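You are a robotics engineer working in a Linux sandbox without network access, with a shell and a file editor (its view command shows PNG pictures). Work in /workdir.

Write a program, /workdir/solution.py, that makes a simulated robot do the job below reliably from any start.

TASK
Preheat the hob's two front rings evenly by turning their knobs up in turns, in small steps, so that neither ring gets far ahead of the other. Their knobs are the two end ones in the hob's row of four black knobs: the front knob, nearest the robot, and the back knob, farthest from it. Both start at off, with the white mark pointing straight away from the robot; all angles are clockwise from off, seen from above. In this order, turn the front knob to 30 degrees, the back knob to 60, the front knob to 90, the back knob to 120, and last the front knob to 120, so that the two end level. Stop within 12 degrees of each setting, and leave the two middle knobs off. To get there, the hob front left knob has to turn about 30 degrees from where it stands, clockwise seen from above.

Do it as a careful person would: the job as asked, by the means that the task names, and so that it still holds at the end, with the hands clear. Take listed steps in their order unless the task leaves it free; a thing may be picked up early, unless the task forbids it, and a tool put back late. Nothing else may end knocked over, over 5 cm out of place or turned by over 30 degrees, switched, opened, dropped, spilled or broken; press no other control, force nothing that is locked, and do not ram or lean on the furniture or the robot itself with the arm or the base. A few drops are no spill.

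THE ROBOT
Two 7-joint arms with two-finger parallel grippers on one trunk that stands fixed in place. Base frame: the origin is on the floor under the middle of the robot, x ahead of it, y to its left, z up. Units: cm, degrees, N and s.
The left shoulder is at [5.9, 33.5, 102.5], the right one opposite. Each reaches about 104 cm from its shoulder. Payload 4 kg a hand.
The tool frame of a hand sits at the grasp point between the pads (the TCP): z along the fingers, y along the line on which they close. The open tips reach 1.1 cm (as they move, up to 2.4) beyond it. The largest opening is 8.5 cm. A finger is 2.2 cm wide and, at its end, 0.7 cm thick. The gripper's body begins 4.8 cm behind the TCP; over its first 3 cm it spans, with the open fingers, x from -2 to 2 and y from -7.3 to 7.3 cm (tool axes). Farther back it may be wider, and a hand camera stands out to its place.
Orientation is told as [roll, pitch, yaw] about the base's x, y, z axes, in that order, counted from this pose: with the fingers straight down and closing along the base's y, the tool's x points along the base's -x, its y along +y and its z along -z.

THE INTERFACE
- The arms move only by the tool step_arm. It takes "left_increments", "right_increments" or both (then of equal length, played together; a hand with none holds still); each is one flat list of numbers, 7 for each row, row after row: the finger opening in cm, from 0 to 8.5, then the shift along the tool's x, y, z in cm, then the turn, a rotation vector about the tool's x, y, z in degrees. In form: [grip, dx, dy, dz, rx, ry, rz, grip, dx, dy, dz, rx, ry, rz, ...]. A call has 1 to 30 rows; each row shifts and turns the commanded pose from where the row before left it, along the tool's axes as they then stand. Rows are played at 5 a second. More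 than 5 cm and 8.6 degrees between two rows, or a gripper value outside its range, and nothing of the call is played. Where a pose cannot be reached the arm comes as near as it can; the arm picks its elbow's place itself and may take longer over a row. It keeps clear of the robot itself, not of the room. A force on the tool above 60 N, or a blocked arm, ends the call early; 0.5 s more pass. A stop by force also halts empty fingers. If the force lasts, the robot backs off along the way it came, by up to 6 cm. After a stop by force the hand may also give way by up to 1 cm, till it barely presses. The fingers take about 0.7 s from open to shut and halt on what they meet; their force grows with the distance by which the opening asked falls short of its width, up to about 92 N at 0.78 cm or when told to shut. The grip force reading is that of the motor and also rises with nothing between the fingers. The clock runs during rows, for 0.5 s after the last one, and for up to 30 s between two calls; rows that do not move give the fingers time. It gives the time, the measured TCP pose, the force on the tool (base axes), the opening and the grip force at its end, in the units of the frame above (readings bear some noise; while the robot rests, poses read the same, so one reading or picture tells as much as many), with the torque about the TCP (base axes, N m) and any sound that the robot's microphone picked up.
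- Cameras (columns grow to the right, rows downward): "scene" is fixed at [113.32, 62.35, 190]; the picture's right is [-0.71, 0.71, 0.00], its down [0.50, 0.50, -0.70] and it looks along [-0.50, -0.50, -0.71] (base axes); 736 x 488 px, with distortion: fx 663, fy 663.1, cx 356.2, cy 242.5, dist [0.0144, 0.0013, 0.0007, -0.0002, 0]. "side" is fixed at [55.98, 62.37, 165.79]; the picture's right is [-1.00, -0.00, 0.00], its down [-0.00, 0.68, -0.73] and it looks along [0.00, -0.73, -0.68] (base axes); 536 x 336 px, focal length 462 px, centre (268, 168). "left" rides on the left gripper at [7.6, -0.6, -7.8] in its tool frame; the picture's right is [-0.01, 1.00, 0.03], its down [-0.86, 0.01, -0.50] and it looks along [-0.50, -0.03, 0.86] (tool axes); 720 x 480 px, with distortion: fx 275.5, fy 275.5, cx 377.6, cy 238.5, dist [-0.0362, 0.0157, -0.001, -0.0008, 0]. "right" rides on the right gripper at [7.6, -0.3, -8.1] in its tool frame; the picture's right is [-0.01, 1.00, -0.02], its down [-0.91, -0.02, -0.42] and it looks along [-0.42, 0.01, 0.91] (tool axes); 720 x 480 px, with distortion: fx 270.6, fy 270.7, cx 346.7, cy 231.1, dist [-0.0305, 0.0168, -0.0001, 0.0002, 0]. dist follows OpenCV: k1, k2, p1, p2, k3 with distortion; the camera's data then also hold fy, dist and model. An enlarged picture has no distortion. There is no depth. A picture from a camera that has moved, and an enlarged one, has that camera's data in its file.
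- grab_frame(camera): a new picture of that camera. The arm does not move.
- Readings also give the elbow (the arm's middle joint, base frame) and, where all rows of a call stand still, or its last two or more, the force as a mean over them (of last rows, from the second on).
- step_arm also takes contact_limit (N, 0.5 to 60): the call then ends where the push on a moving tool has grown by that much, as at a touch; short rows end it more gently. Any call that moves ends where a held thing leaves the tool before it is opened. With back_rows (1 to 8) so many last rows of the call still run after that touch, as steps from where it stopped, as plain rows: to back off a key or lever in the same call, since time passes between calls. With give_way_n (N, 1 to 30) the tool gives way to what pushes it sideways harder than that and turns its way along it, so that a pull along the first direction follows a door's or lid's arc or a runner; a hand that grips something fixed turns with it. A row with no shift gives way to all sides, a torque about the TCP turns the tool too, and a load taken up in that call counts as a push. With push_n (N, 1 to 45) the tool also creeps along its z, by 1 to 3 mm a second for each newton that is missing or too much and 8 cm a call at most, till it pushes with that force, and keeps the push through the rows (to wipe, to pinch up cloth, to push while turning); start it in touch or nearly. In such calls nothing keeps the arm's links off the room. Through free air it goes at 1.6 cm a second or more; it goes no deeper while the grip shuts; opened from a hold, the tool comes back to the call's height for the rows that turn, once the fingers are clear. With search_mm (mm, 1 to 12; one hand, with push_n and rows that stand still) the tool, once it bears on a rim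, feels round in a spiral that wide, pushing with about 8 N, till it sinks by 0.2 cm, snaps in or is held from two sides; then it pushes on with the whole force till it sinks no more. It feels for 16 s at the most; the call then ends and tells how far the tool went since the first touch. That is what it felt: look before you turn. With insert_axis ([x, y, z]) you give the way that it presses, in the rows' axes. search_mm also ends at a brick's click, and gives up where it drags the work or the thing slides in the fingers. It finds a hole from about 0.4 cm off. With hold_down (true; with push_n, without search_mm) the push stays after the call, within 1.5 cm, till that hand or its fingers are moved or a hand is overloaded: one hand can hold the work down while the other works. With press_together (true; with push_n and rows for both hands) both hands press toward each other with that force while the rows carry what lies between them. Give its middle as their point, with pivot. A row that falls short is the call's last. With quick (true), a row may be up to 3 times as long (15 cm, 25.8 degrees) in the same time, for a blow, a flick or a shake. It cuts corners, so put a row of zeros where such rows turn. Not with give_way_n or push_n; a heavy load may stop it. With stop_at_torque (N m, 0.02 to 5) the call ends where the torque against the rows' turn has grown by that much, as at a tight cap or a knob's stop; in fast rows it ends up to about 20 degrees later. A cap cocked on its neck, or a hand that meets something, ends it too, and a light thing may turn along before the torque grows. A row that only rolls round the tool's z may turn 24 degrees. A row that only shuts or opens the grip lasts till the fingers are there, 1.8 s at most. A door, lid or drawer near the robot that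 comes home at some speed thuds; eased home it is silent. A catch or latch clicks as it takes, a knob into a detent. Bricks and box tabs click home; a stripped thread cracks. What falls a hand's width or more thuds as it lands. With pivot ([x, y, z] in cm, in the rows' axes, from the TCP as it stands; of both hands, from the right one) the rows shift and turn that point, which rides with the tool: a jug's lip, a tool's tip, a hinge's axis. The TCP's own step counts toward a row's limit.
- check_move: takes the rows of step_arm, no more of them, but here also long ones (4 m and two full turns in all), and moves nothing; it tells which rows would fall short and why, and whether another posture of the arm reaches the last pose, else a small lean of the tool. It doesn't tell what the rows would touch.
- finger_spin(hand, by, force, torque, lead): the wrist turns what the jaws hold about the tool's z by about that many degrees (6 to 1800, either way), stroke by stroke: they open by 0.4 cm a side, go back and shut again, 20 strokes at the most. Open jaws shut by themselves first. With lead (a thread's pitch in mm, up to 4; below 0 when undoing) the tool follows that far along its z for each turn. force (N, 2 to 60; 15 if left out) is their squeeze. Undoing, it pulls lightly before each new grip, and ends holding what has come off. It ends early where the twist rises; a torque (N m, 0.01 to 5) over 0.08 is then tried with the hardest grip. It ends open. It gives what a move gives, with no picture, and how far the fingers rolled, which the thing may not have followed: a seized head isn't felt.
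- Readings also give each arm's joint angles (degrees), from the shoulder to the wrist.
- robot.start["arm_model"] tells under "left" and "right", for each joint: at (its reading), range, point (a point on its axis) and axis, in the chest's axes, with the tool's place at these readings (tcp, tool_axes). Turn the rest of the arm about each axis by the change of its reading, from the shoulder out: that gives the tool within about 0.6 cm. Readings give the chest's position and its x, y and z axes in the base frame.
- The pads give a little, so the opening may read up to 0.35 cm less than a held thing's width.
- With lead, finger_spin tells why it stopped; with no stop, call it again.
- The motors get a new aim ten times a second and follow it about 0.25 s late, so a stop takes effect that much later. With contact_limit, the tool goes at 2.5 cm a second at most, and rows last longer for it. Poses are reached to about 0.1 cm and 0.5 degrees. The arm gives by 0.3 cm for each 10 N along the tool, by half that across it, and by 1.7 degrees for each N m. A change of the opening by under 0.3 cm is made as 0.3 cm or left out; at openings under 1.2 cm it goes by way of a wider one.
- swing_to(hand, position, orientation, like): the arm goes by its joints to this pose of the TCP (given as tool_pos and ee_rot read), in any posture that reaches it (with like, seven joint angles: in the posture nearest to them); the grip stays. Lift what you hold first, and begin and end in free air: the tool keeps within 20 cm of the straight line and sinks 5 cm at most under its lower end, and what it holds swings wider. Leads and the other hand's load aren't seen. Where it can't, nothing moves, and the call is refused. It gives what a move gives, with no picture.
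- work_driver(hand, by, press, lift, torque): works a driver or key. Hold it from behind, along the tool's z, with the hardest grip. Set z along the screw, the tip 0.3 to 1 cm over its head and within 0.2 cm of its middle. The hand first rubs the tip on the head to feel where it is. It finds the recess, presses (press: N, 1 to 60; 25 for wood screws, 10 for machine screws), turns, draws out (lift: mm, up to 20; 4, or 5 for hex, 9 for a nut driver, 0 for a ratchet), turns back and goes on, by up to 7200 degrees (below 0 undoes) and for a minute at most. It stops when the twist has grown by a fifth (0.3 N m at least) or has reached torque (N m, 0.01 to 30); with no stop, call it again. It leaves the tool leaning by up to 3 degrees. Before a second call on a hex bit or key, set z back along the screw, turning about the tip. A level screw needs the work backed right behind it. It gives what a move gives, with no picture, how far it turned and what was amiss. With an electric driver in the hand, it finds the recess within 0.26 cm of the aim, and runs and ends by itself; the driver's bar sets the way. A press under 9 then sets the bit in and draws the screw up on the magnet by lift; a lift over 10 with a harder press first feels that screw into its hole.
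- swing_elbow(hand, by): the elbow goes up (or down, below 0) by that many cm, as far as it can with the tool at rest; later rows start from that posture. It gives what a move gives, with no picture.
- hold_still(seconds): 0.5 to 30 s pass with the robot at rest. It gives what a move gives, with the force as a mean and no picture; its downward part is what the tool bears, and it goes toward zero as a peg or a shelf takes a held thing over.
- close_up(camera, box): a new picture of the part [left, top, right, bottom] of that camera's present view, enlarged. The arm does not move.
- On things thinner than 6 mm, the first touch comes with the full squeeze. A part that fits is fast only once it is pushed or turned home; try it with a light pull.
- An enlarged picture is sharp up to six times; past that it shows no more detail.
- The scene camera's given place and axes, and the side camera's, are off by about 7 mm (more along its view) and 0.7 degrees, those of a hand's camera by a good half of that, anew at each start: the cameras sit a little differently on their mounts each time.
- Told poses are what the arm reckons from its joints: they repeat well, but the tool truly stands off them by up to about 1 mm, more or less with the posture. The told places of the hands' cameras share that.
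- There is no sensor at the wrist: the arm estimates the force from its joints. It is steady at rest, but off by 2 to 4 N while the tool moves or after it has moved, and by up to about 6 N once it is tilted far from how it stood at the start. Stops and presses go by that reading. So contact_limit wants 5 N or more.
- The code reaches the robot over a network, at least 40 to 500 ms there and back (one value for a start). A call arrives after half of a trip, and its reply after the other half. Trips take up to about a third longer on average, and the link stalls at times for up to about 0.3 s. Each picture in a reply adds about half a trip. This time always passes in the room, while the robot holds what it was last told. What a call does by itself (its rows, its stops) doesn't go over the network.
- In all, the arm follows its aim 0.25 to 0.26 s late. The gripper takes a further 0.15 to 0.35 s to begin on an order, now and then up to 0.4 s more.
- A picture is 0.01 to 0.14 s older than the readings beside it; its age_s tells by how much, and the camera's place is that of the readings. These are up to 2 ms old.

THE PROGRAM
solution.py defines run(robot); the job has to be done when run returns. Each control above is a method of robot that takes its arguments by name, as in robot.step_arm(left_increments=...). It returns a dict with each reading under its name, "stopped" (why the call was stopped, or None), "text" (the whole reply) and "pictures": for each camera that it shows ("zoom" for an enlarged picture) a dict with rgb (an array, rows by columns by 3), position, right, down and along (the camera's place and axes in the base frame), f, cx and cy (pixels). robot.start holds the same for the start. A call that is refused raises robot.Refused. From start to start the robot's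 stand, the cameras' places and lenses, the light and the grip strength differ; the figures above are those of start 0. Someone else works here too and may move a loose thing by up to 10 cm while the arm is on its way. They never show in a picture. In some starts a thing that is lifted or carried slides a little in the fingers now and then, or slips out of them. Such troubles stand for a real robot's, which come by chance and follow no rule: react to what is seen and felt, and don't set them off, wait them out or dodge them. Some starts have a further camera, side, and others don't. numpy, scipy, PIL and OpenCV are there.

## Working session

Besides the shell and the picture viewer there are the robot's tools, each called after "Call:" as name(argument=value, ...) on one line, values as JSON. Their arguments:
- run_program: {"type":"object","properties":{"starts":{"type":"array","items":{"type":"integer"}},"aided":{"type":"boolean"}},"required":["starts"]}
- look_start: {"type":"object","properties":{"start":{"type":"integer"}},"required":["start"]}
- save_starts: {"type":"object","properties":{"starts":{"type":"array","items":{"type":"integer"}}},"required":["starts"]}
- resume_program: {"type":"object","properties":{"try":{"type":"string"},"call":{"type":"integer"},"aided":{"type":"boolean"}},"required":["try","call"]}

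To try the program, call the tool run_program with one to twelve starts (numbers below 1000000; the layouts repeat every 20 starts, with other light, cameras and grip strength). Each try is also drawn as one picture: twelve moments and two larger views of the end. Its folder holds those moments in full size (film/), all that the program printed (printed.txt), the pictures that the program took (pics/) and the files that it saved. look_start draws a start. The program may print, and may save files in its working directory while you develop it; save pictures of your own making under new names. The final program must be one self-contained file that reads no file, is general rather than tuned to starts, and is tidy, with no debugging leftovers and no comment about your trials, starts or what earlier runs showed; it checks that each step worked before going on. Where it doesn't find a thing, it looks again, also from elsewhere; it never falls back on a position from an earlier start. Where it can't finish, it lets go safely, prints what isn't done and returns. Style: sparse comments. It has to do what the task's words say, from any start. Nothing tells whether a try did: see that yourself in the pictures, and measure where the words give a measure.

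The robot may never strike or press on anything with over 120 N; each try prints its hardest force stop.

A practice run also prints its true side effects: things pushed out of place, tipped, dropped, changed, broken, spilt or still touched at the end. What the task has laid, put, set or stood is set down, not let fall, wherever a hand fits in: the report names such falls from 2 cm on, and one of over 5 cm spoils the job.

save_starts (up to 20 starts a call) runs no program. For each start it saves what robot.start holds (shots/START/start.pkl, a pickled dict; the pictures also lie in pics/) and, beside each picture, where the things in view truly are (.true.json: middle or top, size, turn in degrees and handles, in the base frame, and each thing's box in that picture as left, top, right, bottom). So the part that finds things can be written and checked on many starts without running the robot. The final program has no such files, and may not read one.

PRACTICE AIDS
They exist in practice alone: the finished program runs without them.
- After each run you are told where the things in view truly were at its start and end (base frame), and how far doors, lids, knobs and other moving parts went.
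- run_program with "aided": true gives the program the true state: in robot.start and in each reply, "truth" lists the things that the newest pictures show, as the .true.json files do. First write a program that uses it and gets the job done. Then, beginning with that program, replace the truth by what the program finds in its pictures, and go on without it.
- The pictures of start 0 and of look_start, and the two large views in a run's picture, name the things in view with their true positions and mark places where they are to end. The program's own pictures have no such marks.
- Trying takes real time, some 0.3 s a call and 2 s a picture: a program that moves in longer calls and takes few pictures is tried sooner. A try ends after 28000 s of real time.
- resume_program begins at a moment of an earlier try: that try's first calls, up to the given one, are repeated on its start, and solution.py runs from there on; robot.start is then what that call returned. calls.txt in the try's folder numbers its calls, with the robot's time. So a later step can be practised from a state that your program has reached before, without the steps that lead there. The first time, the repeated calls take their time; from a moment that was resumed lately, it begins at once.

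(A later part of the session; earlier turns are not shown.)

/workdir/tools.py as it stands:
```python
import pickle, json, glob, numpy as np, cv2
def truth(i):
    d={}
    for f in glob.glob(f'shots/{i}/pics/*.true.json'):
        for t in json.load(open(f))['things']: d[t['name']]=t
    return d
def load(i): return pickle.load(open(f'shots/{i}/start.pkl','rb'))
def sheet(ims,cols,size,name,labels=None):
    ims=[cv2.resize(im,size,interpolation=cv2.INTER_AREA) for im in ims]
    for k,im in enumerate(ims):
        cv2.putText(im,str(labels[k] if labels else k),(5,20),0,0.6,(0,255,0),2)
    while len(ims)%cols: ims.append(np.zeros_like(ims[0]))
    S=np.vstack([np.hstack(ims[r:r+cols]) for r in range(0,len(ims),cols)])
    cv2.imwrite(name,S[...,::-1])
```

View /workdir/v/scene.png

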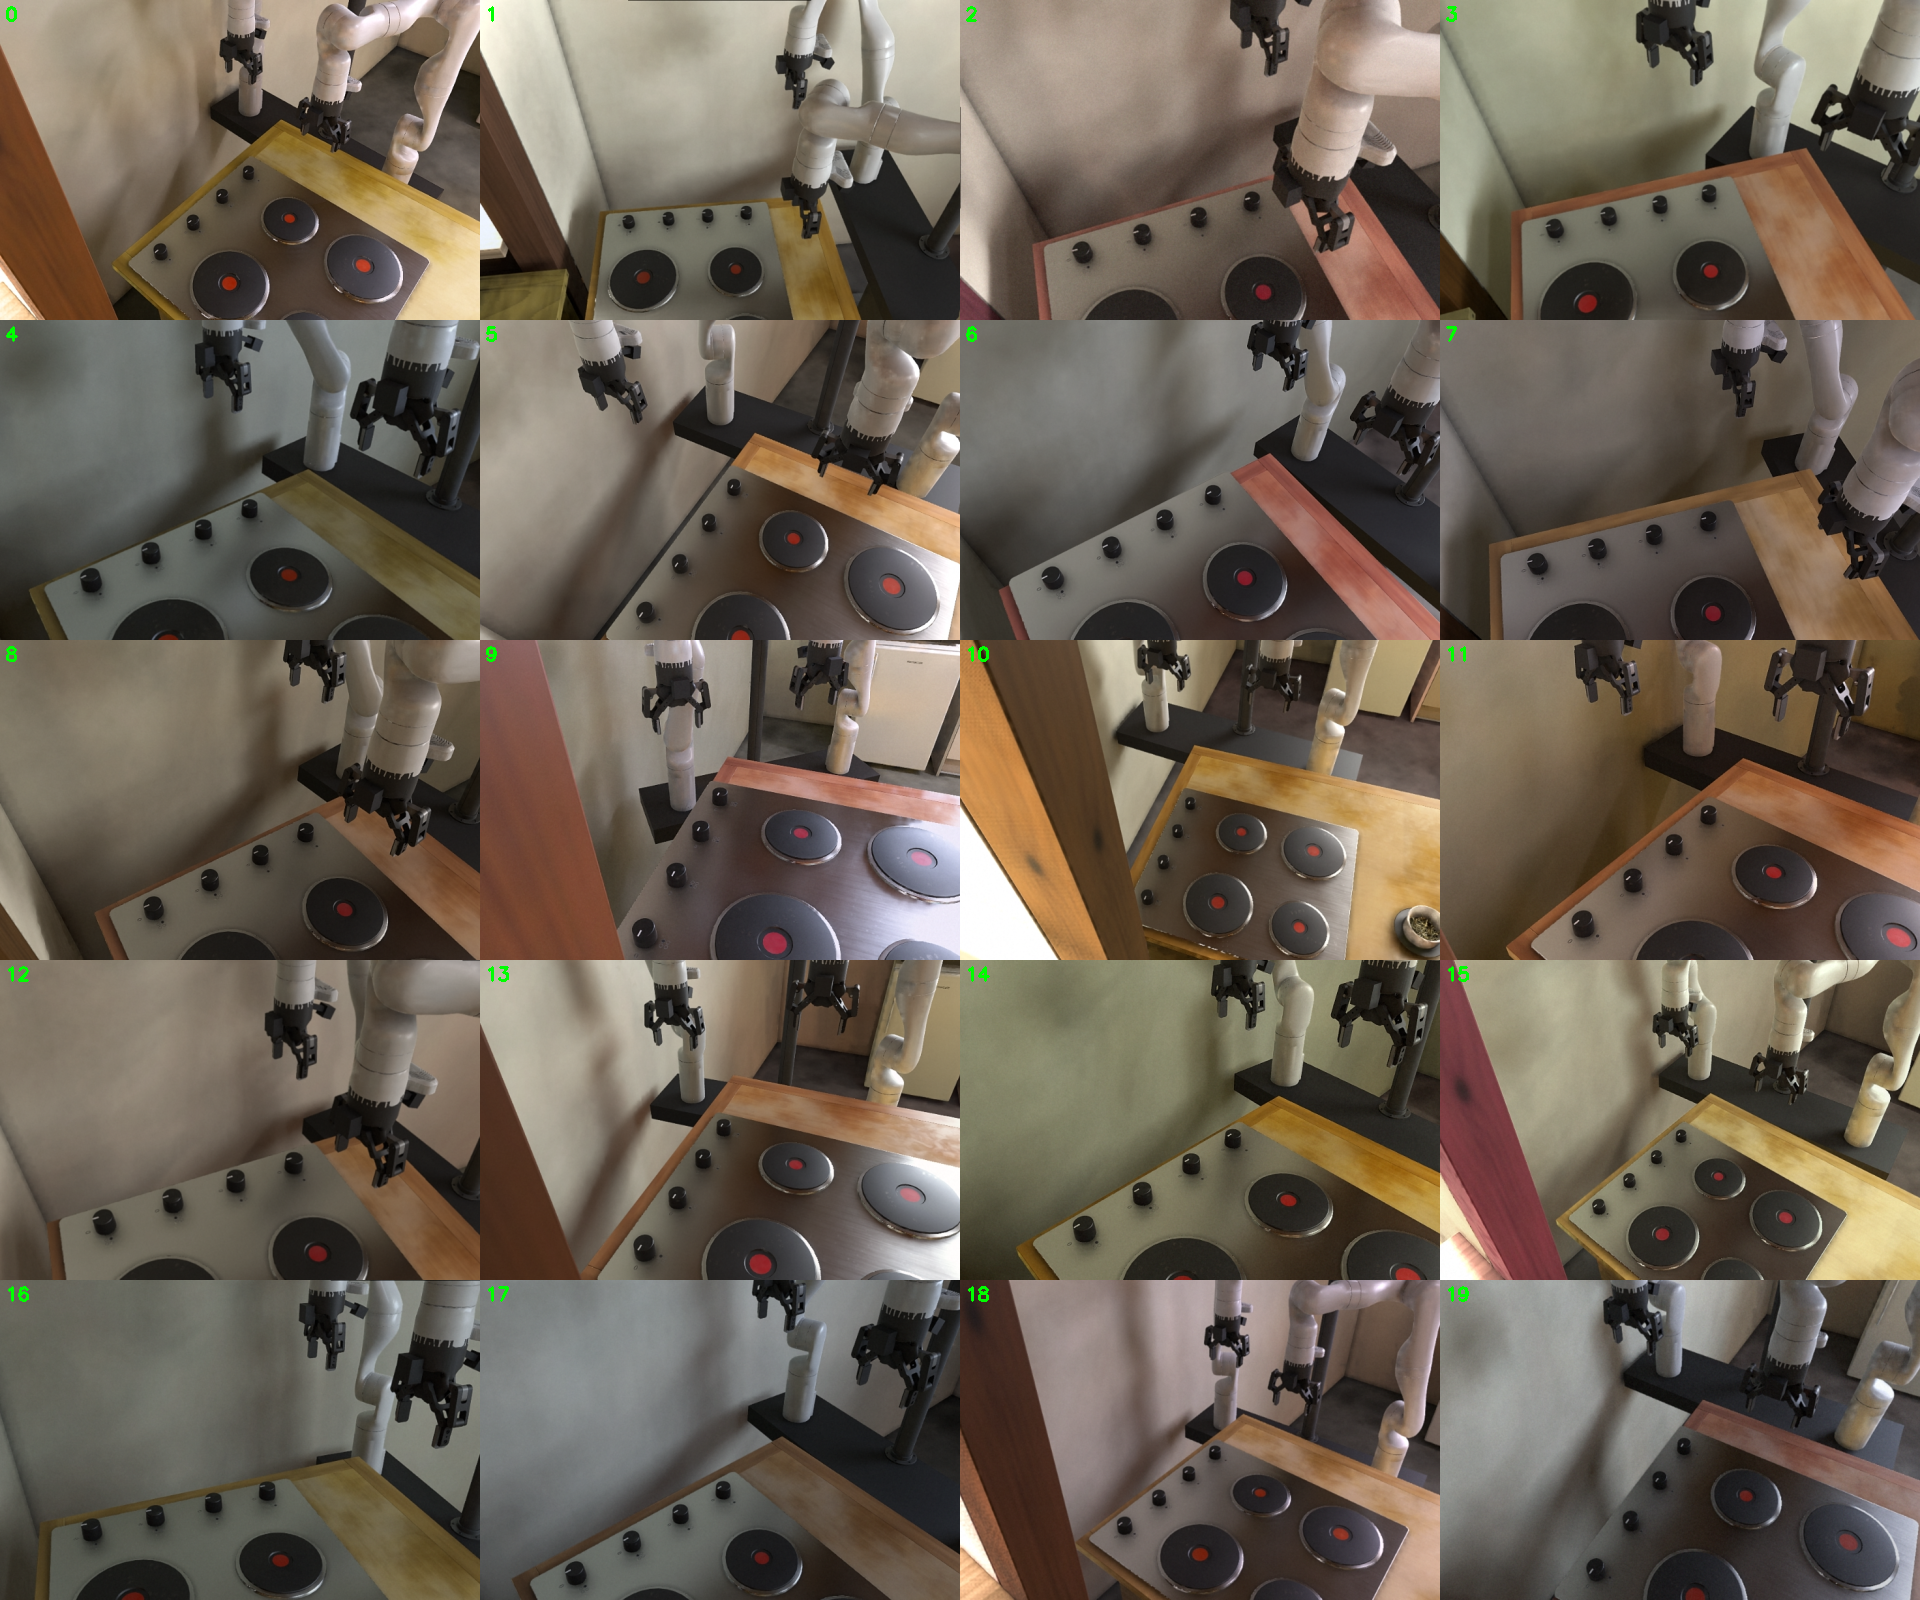

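View /workdir/v/left.png

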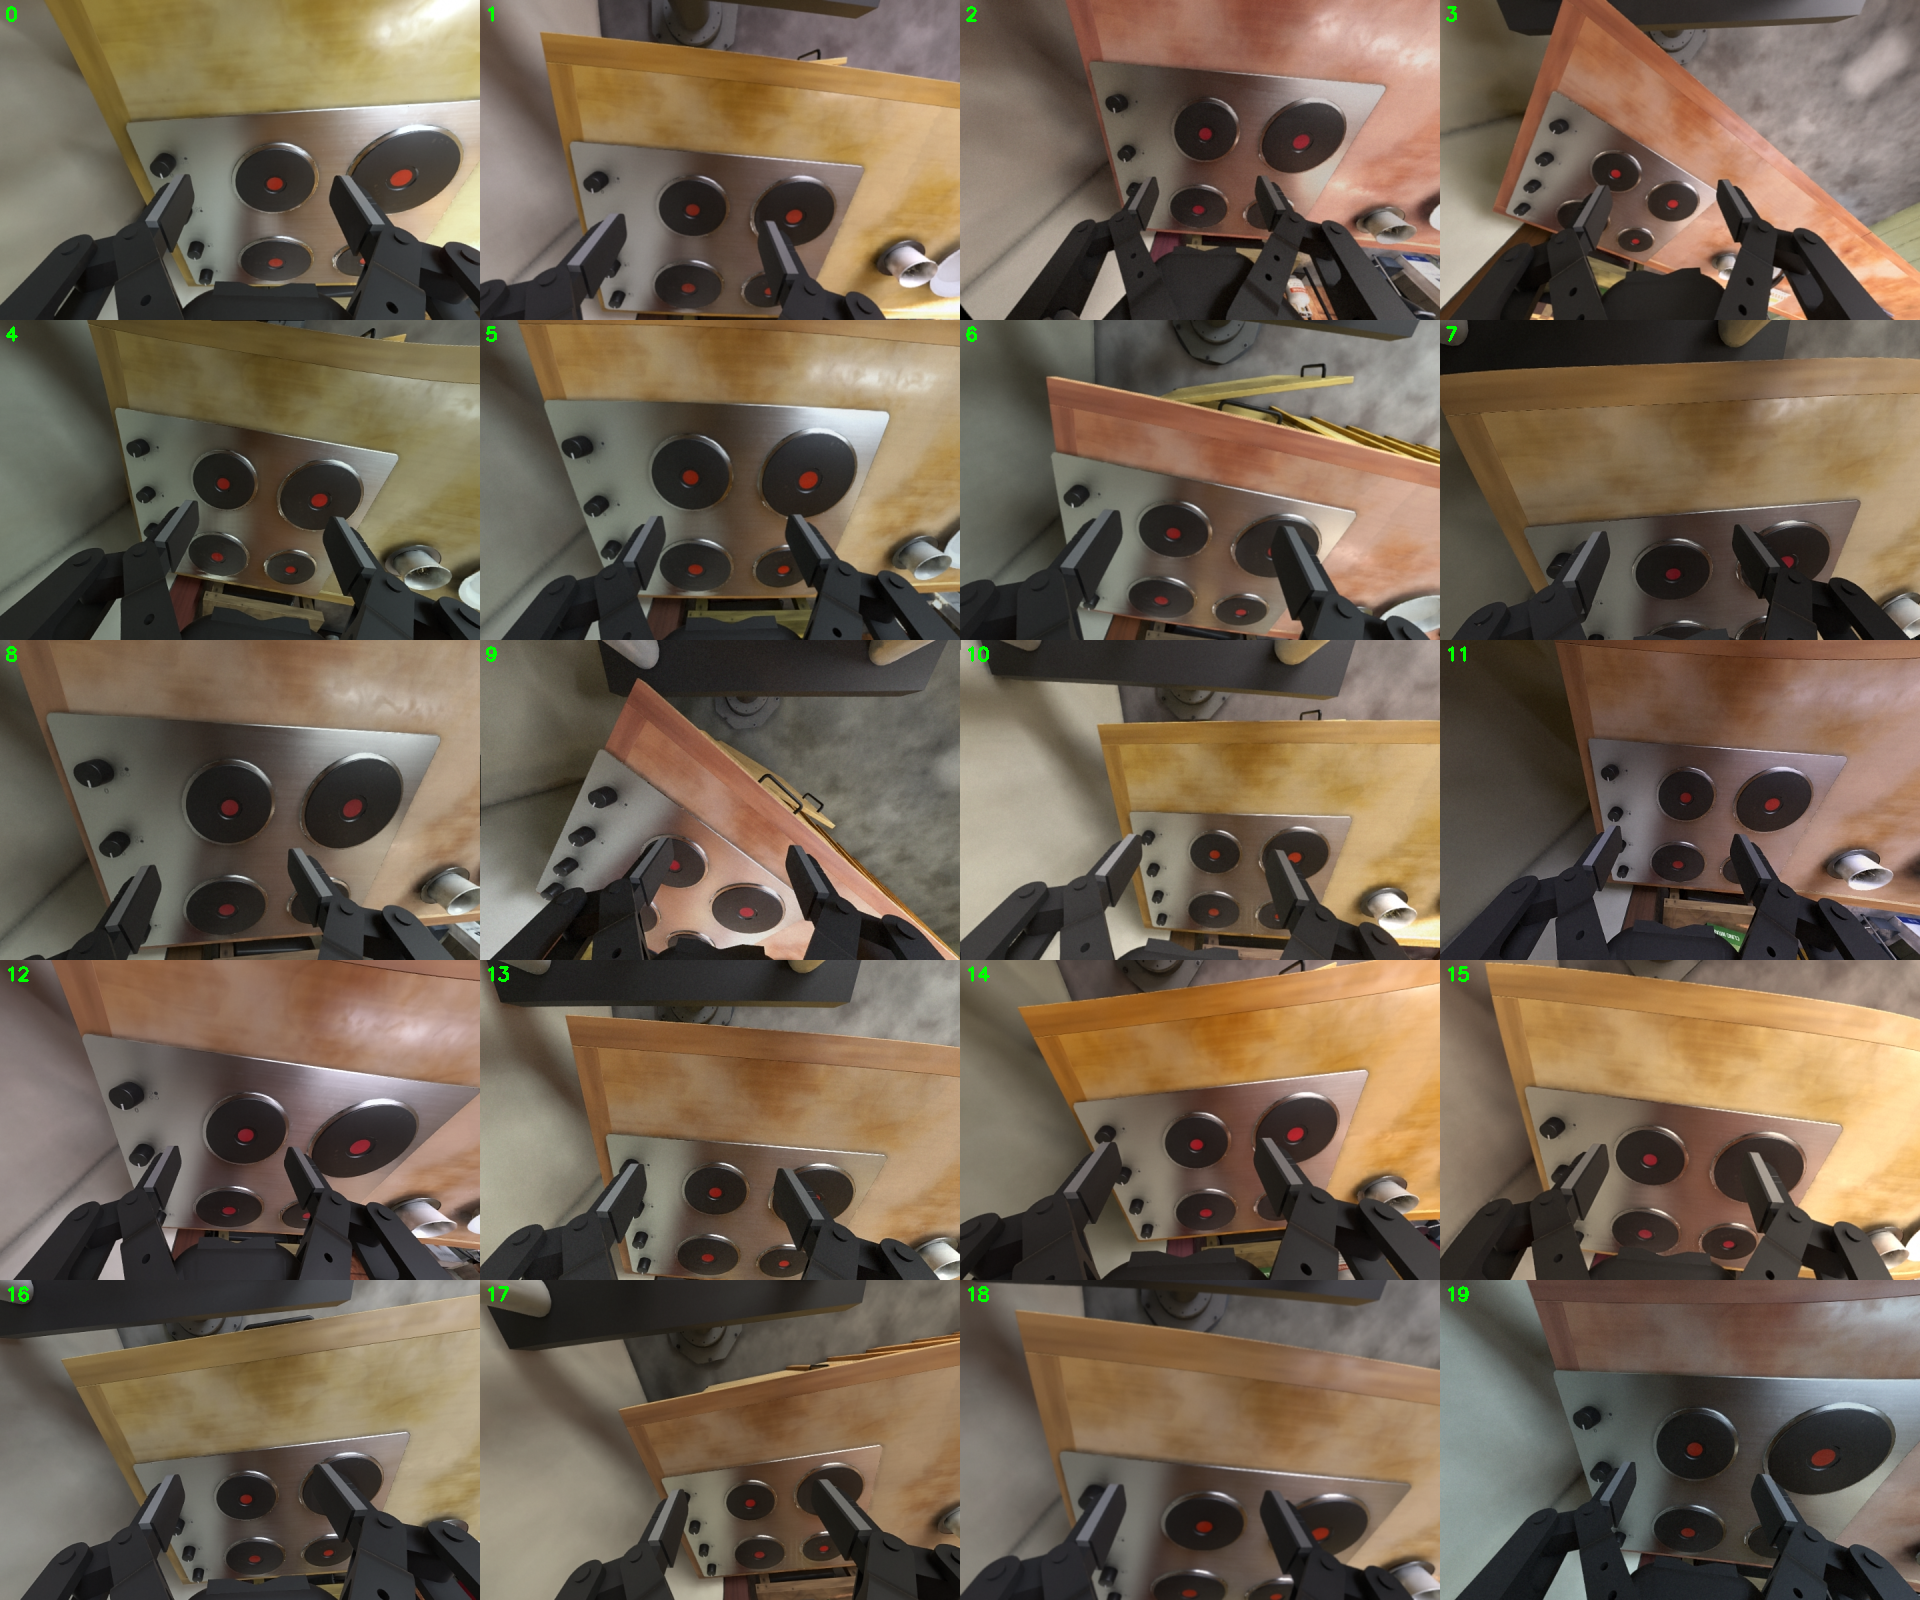

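View /workdir/v/right.png

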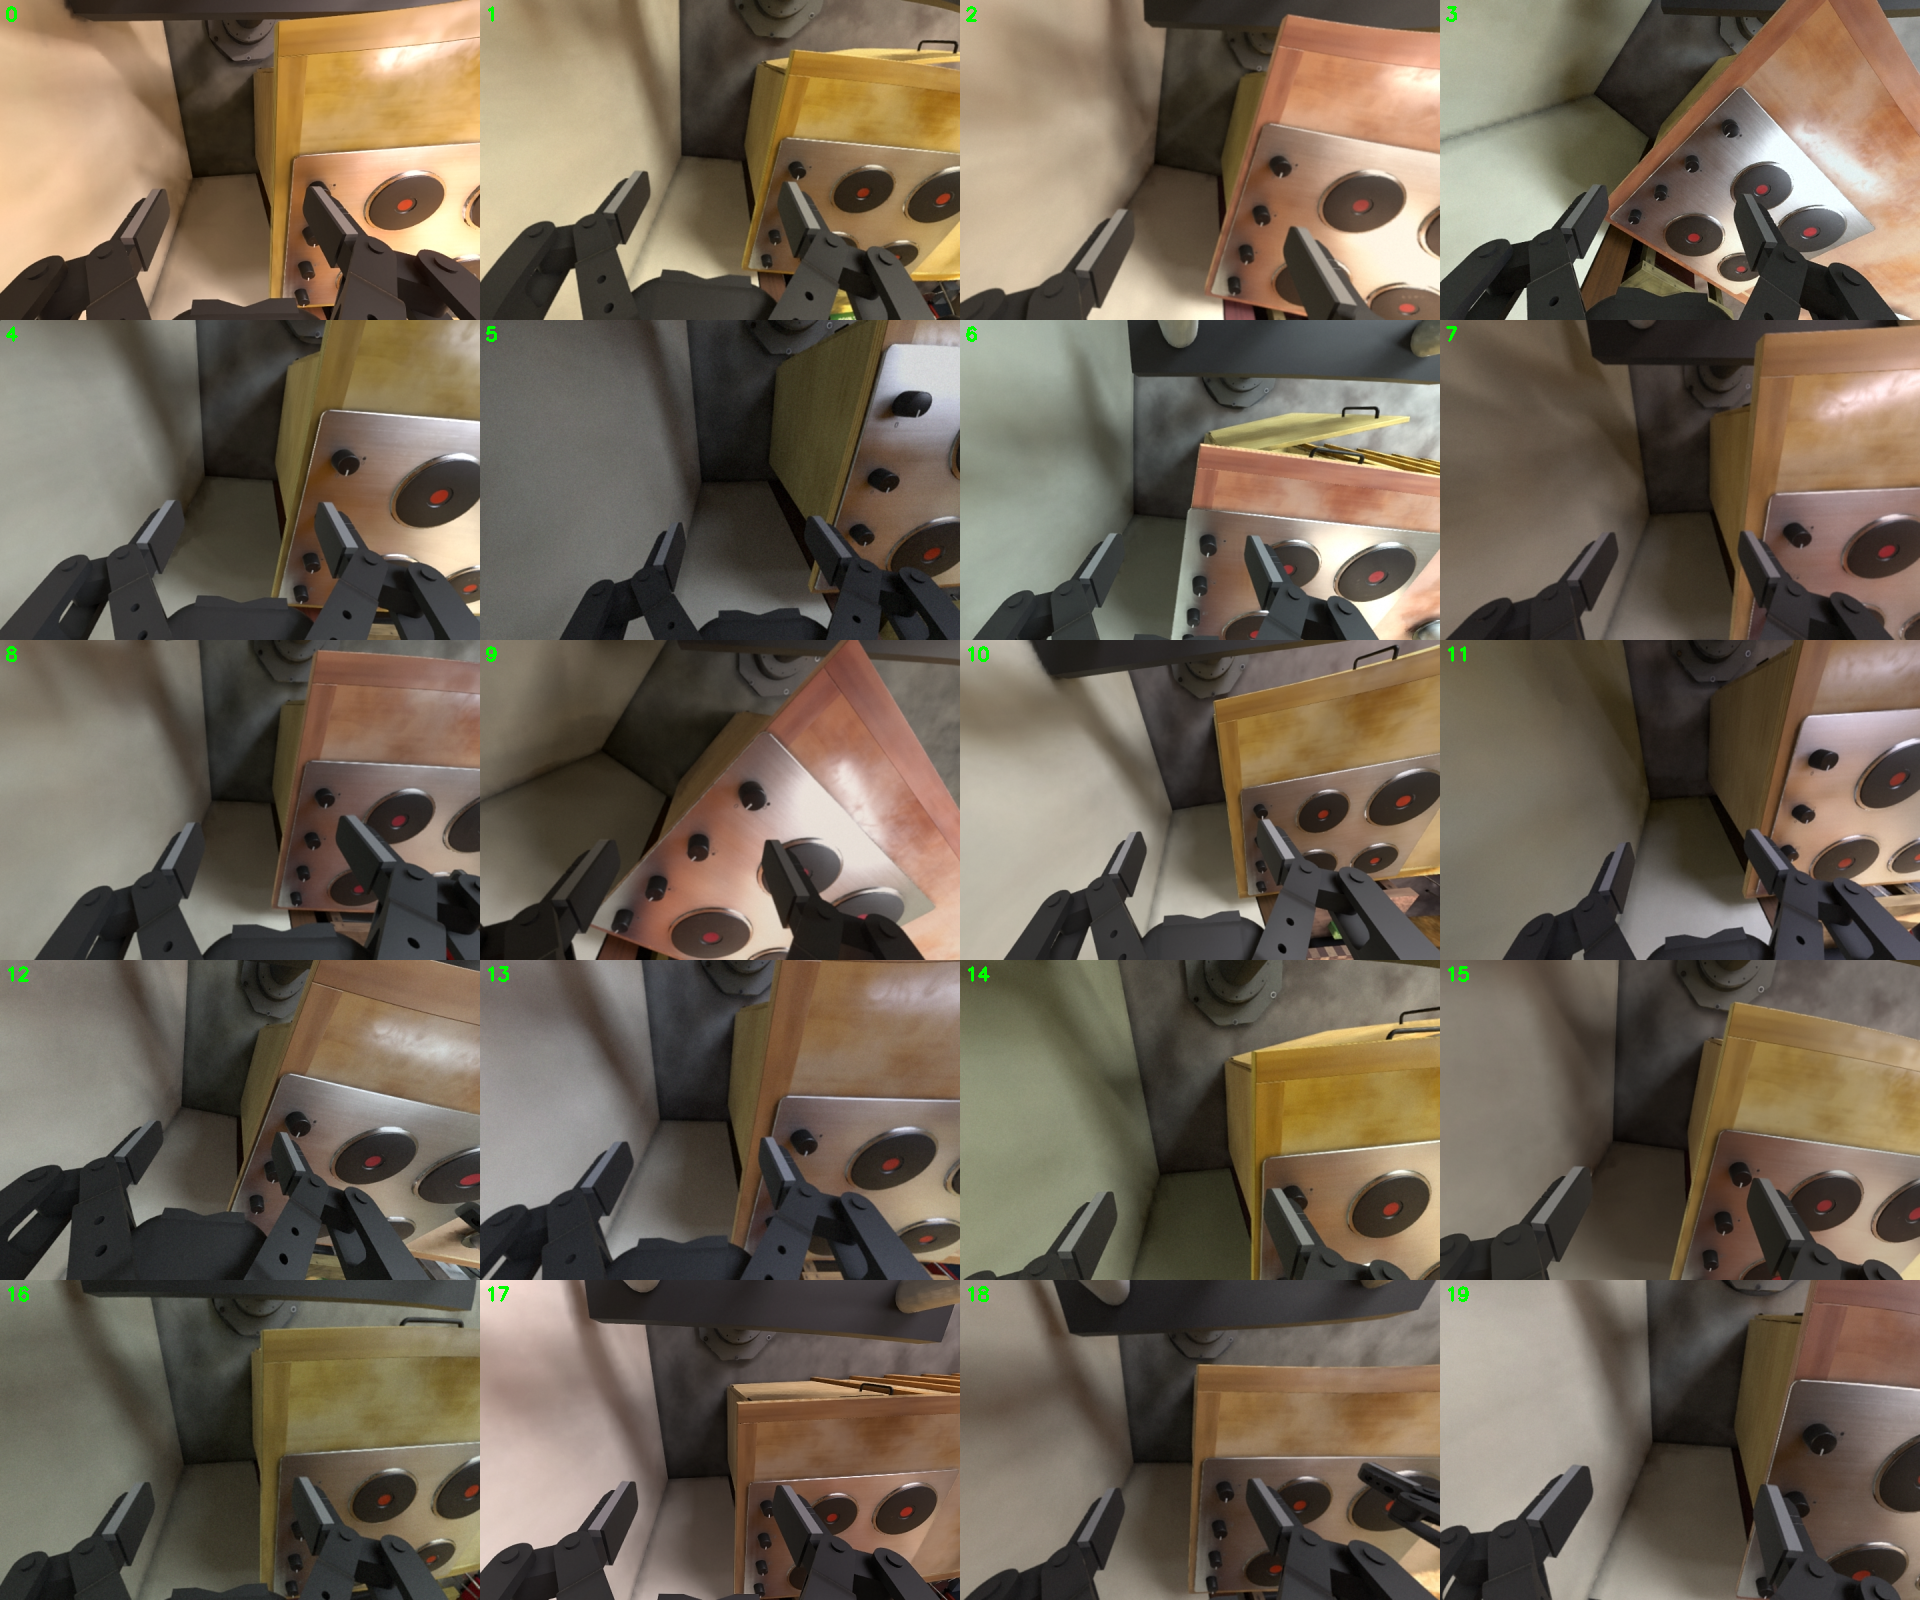

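```bash
cd /workdir; python3 -c "
from tools import *
ims=[]
for i,c in [(8,'left'),(12,'left'),(5,'right'),(12,'scene'),(19,'scene'),(10,'scene')]:
    t=[x for x in json.load(open(f'shots/{i}/pics/000_{c}.true.json'))['things'] if 'front left' in x['name']][0]
    b=t['box']; cx,cy=(b[0]+b[2])//2,(b[1]+b[3])//2
    ims.append(cv2.resize(load(i)['pictures'][c]['rgb'][cy-45:cy+45,cx-45:cx+45],(400,400),interpolation=cv2.INTER_CUBIC))
ims.append(cv2.resize(load(2)['pictures']['scene']['rgb'][100:400,420:720],(400,400),interpolation=cv2.INTER_CUBIC))
ims.append(cv2.resize(load(1)['pictures']['scene']['rgb'][0:200,400:600],(400,400),interpolation=cv2.INTER_CUBIC))
sheet(ims,4,(400,400),'v/k.png')
for i in range(20):
    t=truth(i); F=np.array(t['hob front left knob']['centre']);B=np.array(t['hob front right knob']['centre'])
    out=[]
    for sy in (33.5,-33.5):
        S=np.array([5.9,sy,102.5]); D=np.linalg.norm((B-S)[:2])
        row=[round(np.linalg.norm((F-S)[:2])),round(D)]
        for half in (15,30):
            for th in range(0,91):
                r=31*np.sin(np.radians(th)); z=B[2]+1.4+31*np.cos(np.radians(th))-102.5
                if np.sqrt(D*D+r*r-2*D*r*np.cos(np.radians(half))+z*z)<71: break
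            row.append(th)
        out.append(row)
    s=load(i)
    print(i,out,[(np.round(s['pictures'][h]['position']-s[h+'_tool_pos'],1).tolist(),s['pictures'][h]['f'],round(float(np.degrees(np.arcsin(s['pictures'][h]['along'][0]))))) for h in ('left','right')], round(s['left_tool_pos'][2]-F[2]),round(s['right_tool_pos'][2]-F[2]))
"
```

```text
0 [[52, 82, 32, 36], [59, 89, 44, 51]] [([-7.7, -0.5, 7.9], 275.5, 30), ([-7.6, -0.2, 8.1], 270.6, 25)] 17 19
1 [[63, 91, 45, 53], [54, 85, 32, 36]] [([-8.0, 0.4, 8.0], 267.9, 21), ([-7.7, 0.4, 8.2], 283.1, 28)] 21 27
2 [[61, 89, 41, 48], [41, 73, 10, 12]] [([-8.5, 0.5, 8.3], 228.6, 29), ([-8.3, -0.5, 7.9], 283.0, 22)] 22 25
3 [[72, 102, 90, 90], [32, 59, 0, 0]] [([-8.2, 0.2, 8.1], 225.8, 27), ([-8.2, 0.5, 8.4], 272.4, 27)] 26 26
4 [[66, 93, 49, 60], [46, 78, 18, 21]] [([-8.2, -0.5, 8.1], 252.4, 28), ([-7.9, 0.5, 8.4], 288.1, 30)] 23 18
5 [[56, 84, 30, 34], [44, 75, 14, 16]] [([-7.8, -0.0, 7.8], 249.8, 24), ([-8.4, -0.5, 8.2], 274.0, 27)] 19 19
6 [[76, 108, 90, 90], [49, 88, 42, 49]] [([-7.9, 0.1, 7.8], 291.6, 27), ([-8.6, 0.5, 8.3], 264.7, 22)] 25 23
7 [[58, 87, 44, 51], [54, 86, 41, 47]] [([-7.7, -0.3, 8.3], 250.2, 22), ([-8.1, 0.6, 8.1], 242.3, 21)] 15 15
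8 [[63, 93, 51, 62], [50, 81, 27, 31]] [([-8.3, 0.6, 8.1], 255.1, 24), ([-7.6, 0.0, 8.0], 261.9, 30)] 17 25
9 [[75, 113, 90, 90], [35, 71, 14, 15]] [([-7.8, 0.5, 8.6], 226.3, 22), ([-8.1, 0.6, 7.9], 277.6, 26)] 19 18
10 [[55, 82, 28, 31], [59, 87, 36, 42]] [([-8.0, -0.1, 8.4], 261.5, 23), ([-8.2, 0.4, 8.2], 250.2, 29)] 26 26
11 [[54, 82, 26, 29], [52, 80, 22, 25]] [([-8.7, -0.2, 8.4], 229.9, 27), ([-8.2, -0.1, 7.7], 237.7, 28)] 24 17
12 [[59, 92, 53, 62], [46, 81, 30, 34]] [([-8.1, -0.2, 8.1], 215.8, 31), ([-7.7, 0.6, 8.2], 225.4, 29)] 15 14
13 [[60, 90, 48, 56], [53, 85, 37, 42]] [([-7.8, 0.3, 7.9], 255.1, 24), ([-7.7, 0.7, 8.1], 272.3, 29)] 21 15
14 [[62, 90, 45, 53], [59, 91, 46, 54]] [([-7.7, 0.5, 7.8], 262.8, 29), ([-8.2, 0.3, 8.1], 303.9, 21)] 23 17
15 [[64, 93, 50, 60], [54, 84, 31, 35]] [([-7.9, 0.1, 8.5], 295.0, 27), ([-7.5, -0.2, 8.0], 311.0, 23)] 20 19
16 [[57, 87, 40, 46], [56, 87, 41, 47]] [([-7.6, -0.1, 7.9], 254.3, 27), ([-7.9, 0.6, 7.8], 304.4, 27)] 21 22
17 [[62, 90, 44, 51], [61, 91, 46, 54]] [([-7.9, -0.4, 7.9], 243.3, 25), ([-7.8, 0.2, 8.4], 279.4, 22)] 25 26
18 [[62, 94, 56, 68], [52, 85, 38, 43]] [([-8.3, -0.0, 8.2], 271.5, 26), ([-8.2, 0.5, 7.8], 249.2, 23)] 15 20
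19 [[55, 85, 31, 35], [51, 83, 28, 32]] [([-8.3, -0.4, 8.1], 252.1, 29), ([-8.3, 0.6, 8.2], 345.2, 29)] 17 20
```

View /workdir/v/k.png

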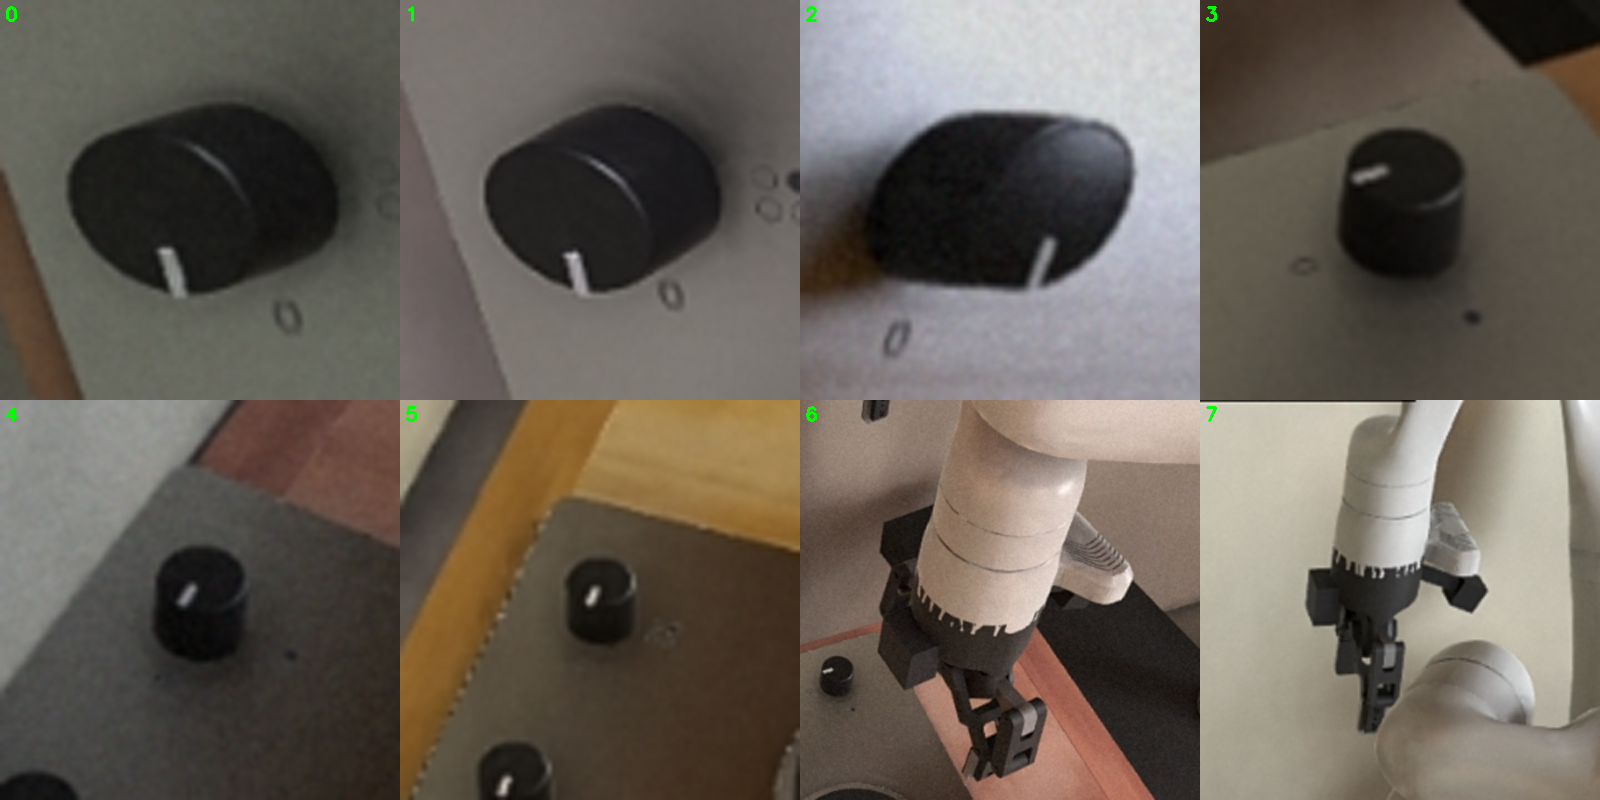

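```bash
cd /workdir; cat > base.py <<'E'
import pickle
import numpy as np, cv2
from scipy.spatial.transform import Rotation as Rot
DOWN=np.diag([-1.,1.,-1.])
UP=np.array([0,0,1.])
def rz(a): return Rot.from_euler('z',a,degrees=True).as_matrix()
def ry(a): return Rot.from_euler('y',a,degrees=True).as_matrix()
def attitude(heading,tilt): return rz(heading)@ry(-tilt)@rz(180)@DOWN
def pose(r,h): return np.array(r[h+'_tool_pos'],float),Rot.from_euler('xyz',r[h+'_ee_rot'],degrees=True).as_matrix()@DOWN
def rows(p,R,poses,grip,step=4.,turn=8.):
    out=[]
    for q,Q in poses:
        w=Rot.from_matrix(R.T@Q).as_rotvec(degrees=True)
        n=int(max(1,np.ceil(np.linalg.norm(q-p)/step),np.ceil(np.linalg.norm(w)/turn)))
        d=(q-p)/n
        for k in range(n):
            out.append([grip,*(R.T@d),*(w/n)]); R=R@Rot.from_rotvec(w/n,degrees=True).as_matrix()
        p=q
    return out
def show(tag,r,h):
    print(tag,r['time_s'],r['stopped'],*[r[h+'_'+k] for k in ('tool_pos','ee_rot','force','wrist_torque','gripper_width','finger_force','joint angles','elbow')],r.get('sound',''),[t['now'] for t in r.get('truth',[]) if 'knob' in t['name']])
class Arm:
    def __init__(s,robot,h): s.robot=robot;s.h=h;s.r=robot.start
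    def play(s,rs,**kw):
        for k in range(0,len(rs),30):
            s.r=s.robot.step_arm(**{s.h+'_increments':[float(x) for r in rs[k:k+30] for x in r]},**kw)
            if s.r['stopped']: break
        return s.r
    def go(s,poses,grip=8.5,step=4.,turn=8.,tag='go',**kw):
        s.play(rows(*pose(s.r,s.h),poses,grip,step,turn),**kw); show(tag,s.r,s.h); return s.r
def project(c,P):
    d=np.atleast_2d(P)-c['position']; z=d@c['along']; x=d@c['right']/z; y=d@c['down']/z
    k1,k2,p1,p2,k3=c.get('dist',np.zeros(5)); r=x*x+y*y; g=1+r*(k1+r*(k2+r*k3))
    return np.c_[(x*g+2*p1*x*y+p2*(r+2*x*x))*c['f']+c['cx'],(y*g+p1*(r+2*y*y)+2*p2*x*y)*c.get('fy',c['f'])+c['cy']]
E
cat base.py > solution.py; cat >> solution.py <<'E'
def run(robot):
    T={t['name']:t for t in robot.start['truth']}
    F=T['hob front left knob'];B=T['hob front right knob']
    h='right';A=Arm(robot,h);log={}
    def zoom(cam,P,half,tag):
        c=robot.grab_frame(camera=cam)['pictures'][cam] if cam==h else robot.start['pictures'][cam]
        u,v=project(c,P)[0]; H,W=c['rgb'].shape[:2]
        r=robot.close_up(camera=cam,box=[int(max(0,u-half)),int(max(0,v-half)),int(min(W,u+half)),int(min(H,v+half))])
        log[tag]=(r,c); print(tag,list(r),{k:(v if k!='rgb' else v.shape) for k,v in r['pictures']['zoom'].items()})
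    f=np.array(F['centre']);b=np.array(B['centre']);hh=f[2]-F['pivot'][2]
    ft=f+hh*UP;bt=b+hh*UP
    L=Arm(robot,'left');L.go([(np.array([35,42,ft[2]+24]),DOWN)]);A.r=L.r
    print(A.r['text'],list(A.r['pictures']))
    p,R=pose(A.r,h)
    for sgn in (1,-1):
        rs=rows(p,R,[(p,rz(sgn*a)@R) for a in (60,120,180)],8.5,turn=30)
        r=robot.check_move(right_increments=[float(x) for r in rs for x in r]);print(sgn,r)
    A.go([(ft+[-3,0,14],DOWN)])
    log['a']=(robot.grab_frame(camera=h),)
    A.go([(ft+[0,0,7],DOWN)])
    zoom(h,f,60,'f0')
    j=A.r['right_joint angles'][6]
    A.go([(ft+[0,0,7],rz(10)@DOWN)])
    sgn=1 if A.r['right_joint angles'][6]<j else -1
    A.go([(ft+[0,0,7],rz(sgn*90)@DOWN)])
    zoom(h,f,60,'f90');zoom('side',ft+15*UP,70,'side90');zoom('scene',ft+15*UP,100,'scene90')
    A.go([(ft+[0,0,7],rz(sgn*179)@DOWN)])
    zoom(h,f,60,'f180');zoom('side',ft+15*UP,70,'side180');zoom('scene',ft+15*UP,100,'scene180')
    A.go([(ft+[0,0,4],attitude(15,0))],6.5)
    A.go([(ft+[0,0,0.3],attitude(15,0))],6.5,step=1,contact_limit=12)
    zoom(h,f,80,'fdown')
    A.play([[0,0,0,0,0,0,0]]*3);show('grip',A.r,h)
    zoom('side',ft,40,'sidegrip')
    A.go([(ft+[0,0,0.3],attitude(-15,0))],0,turn=4);print(A.r['text'])
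    zoom(h,f,80,'fturned')
    A.play([[6.5,0,0,0,0,0,0]]);show('open',A.r,h)
    A.go([(ft+[0,0,8],attitude(-15,0))],8.5)
    zoom(h,f,60,'fafter')
    hd=np.degrees(np.arctan2(b[1]+33.5,b[0]-5.9))
    A.go([(bt+[-4,-1.5,8],attitude(hd,46))])
    zoom(h,b,60,'b0');zoom('side',bt+[-8,0,8],90,'sideb')
    A.go([(bt+[0,0,4.5],attitude(hd+15,48))])
    zoom(h,b,60,'b1');zoom('side',bt+[-8,0,8],90,'sideb1')
    pickle.dump(log,open('log.pkl','wb'))
E
```

```text
(no output)
```

Call:
run_program(starts=[14], aided=true)

```text
start 14: the program ran to its end; ended at 40 s after 40 calls; force stops 0; side effects: none; picture: runs/002_start14/film.png
truly, at the start (base frame, cm): hob front left knob middle [56.1, -2.7, 91.3], turned to 180.0 degrees (shut 180.0, open 0.0); hob front right knob middle [90.2, 0.6, 91.3], turned to 180.0 degrees (shut 180.0, open 0.0); hob back left knob middle [67.4, -1.6, 91.3], turned to 180.0 degrees (shut 180.0, open 0.0); spice drawer middle [51.0, 25.7, 75.6], slid to 3.06 (shut 0.0, open 33.9); hob back right knob middle [78.8, -0.5, 91.3], turned to 180.0 degrees (shut 180.0, open 0.0)
truly, at the end (base frame, cm): hob front left knob middle [56.1, -2.7, 91.3], turned to 149.3 degrees (shut 180.0, open 0.0); hob front right knob middle [90.2, 0.6, 91.3], turned to 180.0 degrees (shut 180.0, open 0.0); hob back right knob middle [78.8, -0.5, 91.3], turned to 180.0 degrees (shut 180.0, open 0.0); hob back left knob middle [67.4, -1.6, 91.3], turned to 180.0 degrees (shut 180.0, open 0.0); cling wrap box middle [114.7, 38.0, 94.8], turned -81.0 degrees
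truly, parts that move: hob front left knob turns from 180 (shut) to 0 (open) degrees: 180 at the start, 149.3 to 180 on the way, 149.3 at the end; hob front right knob turns from 180 (shut) to 0 (open) degrees: 180 at the start, 180 to 180 on the way, 180 at the end; hob back left knob turns from 180 (shut) to 0 (open) degrees: 180 at the start, 180 to 180 on the way, 180 at the end; spice drawer slides from 0 (shut) to 339 (open) mm: 30.6 at the start, 30.6 to 30.6 on the way, 30.6 at the end; hob back right knob turns from 180 (shut) to 0 (open) degrees: 180 at the start, 180 to 180 on the way, 180 at the end
0.4] [-0.21, -0.05, -0.12] 6.57 0.1 [27.7, 43.0, -6.9, 64.9, 5.1, 72.1, -49.4] [31.61, -20.21, 133.31]  [149.3, 180.0, 180.0, 180.0]
go 32.7 None [56.03, -2.78, 100.54] [0.1, -0.2, 165.0] [-0.5, 0.7, -0.1] [-0.05, -0.09, -0.02] 8.52 0.1 [28.0, 40.7, -6.8, 55.0, 4.3, 84.7, -48.6] [30.42, -20.61, 134.4]  [149.3, 180.0, 180.0, 180.0]
fafter ['stopped', 'text', '4.02 times; it has an f, cx and cy of its own', 'truth', 'pictures'] {'position': array([ 63.94,  -5.21, 108.69]), 'right': array([-0.2526, -0.967 ,  0.0362]), 'down': array([-0.8967,  0.2479,  0.3665]), 'along': array([-0.3634,  0.0601, -0.9297]), 'f': 1223.0, 'cx': 428.1, 'cy': 162.7, 'age_s': 0.138, 'rgb': (482, 720, 3)}
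go 36.0 None [86.26, -1.06, 100.69] [0.1, 45.8, -158.0] [-1.3, -2.6, 0.6] [0.36, -0.23, 0.15] 8.52 0.1 [17.0, 53.1, -12.6, 48.2, 16.3, 33.9, -8.3] [38.3, -23.7, 127.89]  [149.3, 180.0, 180.0, 180.0]
b0 ['stopped', 'text', '4.02 times; it has an f, cx and cy of its own', 'truth', 'pictures'] {'position': array([ 86.26,  -1.41, 112.21]), 'right': array([ 0.3537, -0.9348,  0.0308]), 'down': array([-0.8459, -0.3338, -0.416 ]), 'along': array([ 0.3991,  0.121 , -0.9088]), 'f': 1222.1, 'cx': 428.1, 'cy': -34.0, 'age_s': 0.106, 'rgb': (482, 720, 3)}
sideb ['stopped', 'text', '1.87 times; it has an f, cx and cy of its own', 'truth', 'pictures'] {'position': array([ 32.72,  57.11, 149.1 ]), 'right': array([-0.9195, -0.3932,  0.    ]), 'down': array([-0.2067,  0.4833, -0.8507]), 'along': array([ 0.3345, -0.7822, -0.5256]), 'f': 861.6, 'cx': 500.3, 'cy': 132.5, 'age_s': 0.109, 'rgb': (336, 536, 3)}
go 38.7 None [90.24, 0.66, 97.08] [-0.1, 48.3, -143.4] [-0.1, -1.8, 2.0] [0.11, 0.12, 0.2] 8.52 0.1 [7.5, 67.2, -40.7, 33.2, 27.2, 39.1, 13.1] [44.38, -28.6, 119.18]  [149.3, 180.0, 180.0, 180.0]
b1 ['stopped', 'text', '4.00 times; it has an f, cx and cy of its own', 'truth', 'pictures'] {'position': array([8.9970e+01, 2.0000e-02, 1.0855e+02]), 'right': array([ 0.5806, -0.8137,  0.0266]), 'down': array([-0.7186, -0.5275, -0.4531]), 'along': array([ 0.3827,  0.244 , -0.8911]), 'f': 1215.6, 'cx': 423.4, 'cy': -329.2, 'age_s': 0.131, 'rgb': (482, 720, 3)}
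sideb1 ['stopped', 'text', '1.87 times; it has an f, cx and cy of its own', 'truth', 'pictures'] {'position': array([ 32.72,  57.11, 149.1 ]), 'right': array([-0.9195, -0.3932,  0.    ]), 'down': array([-0.2067,  0.4833, -0.8507]), 'along': array([ 0.3345, -0.7822, -0.5256]), 'f': 861.6, 'cx': 500.3, 'cy': 132.5, 'age_s': 0.131, 'rgb': (336, 536, 3)}
```

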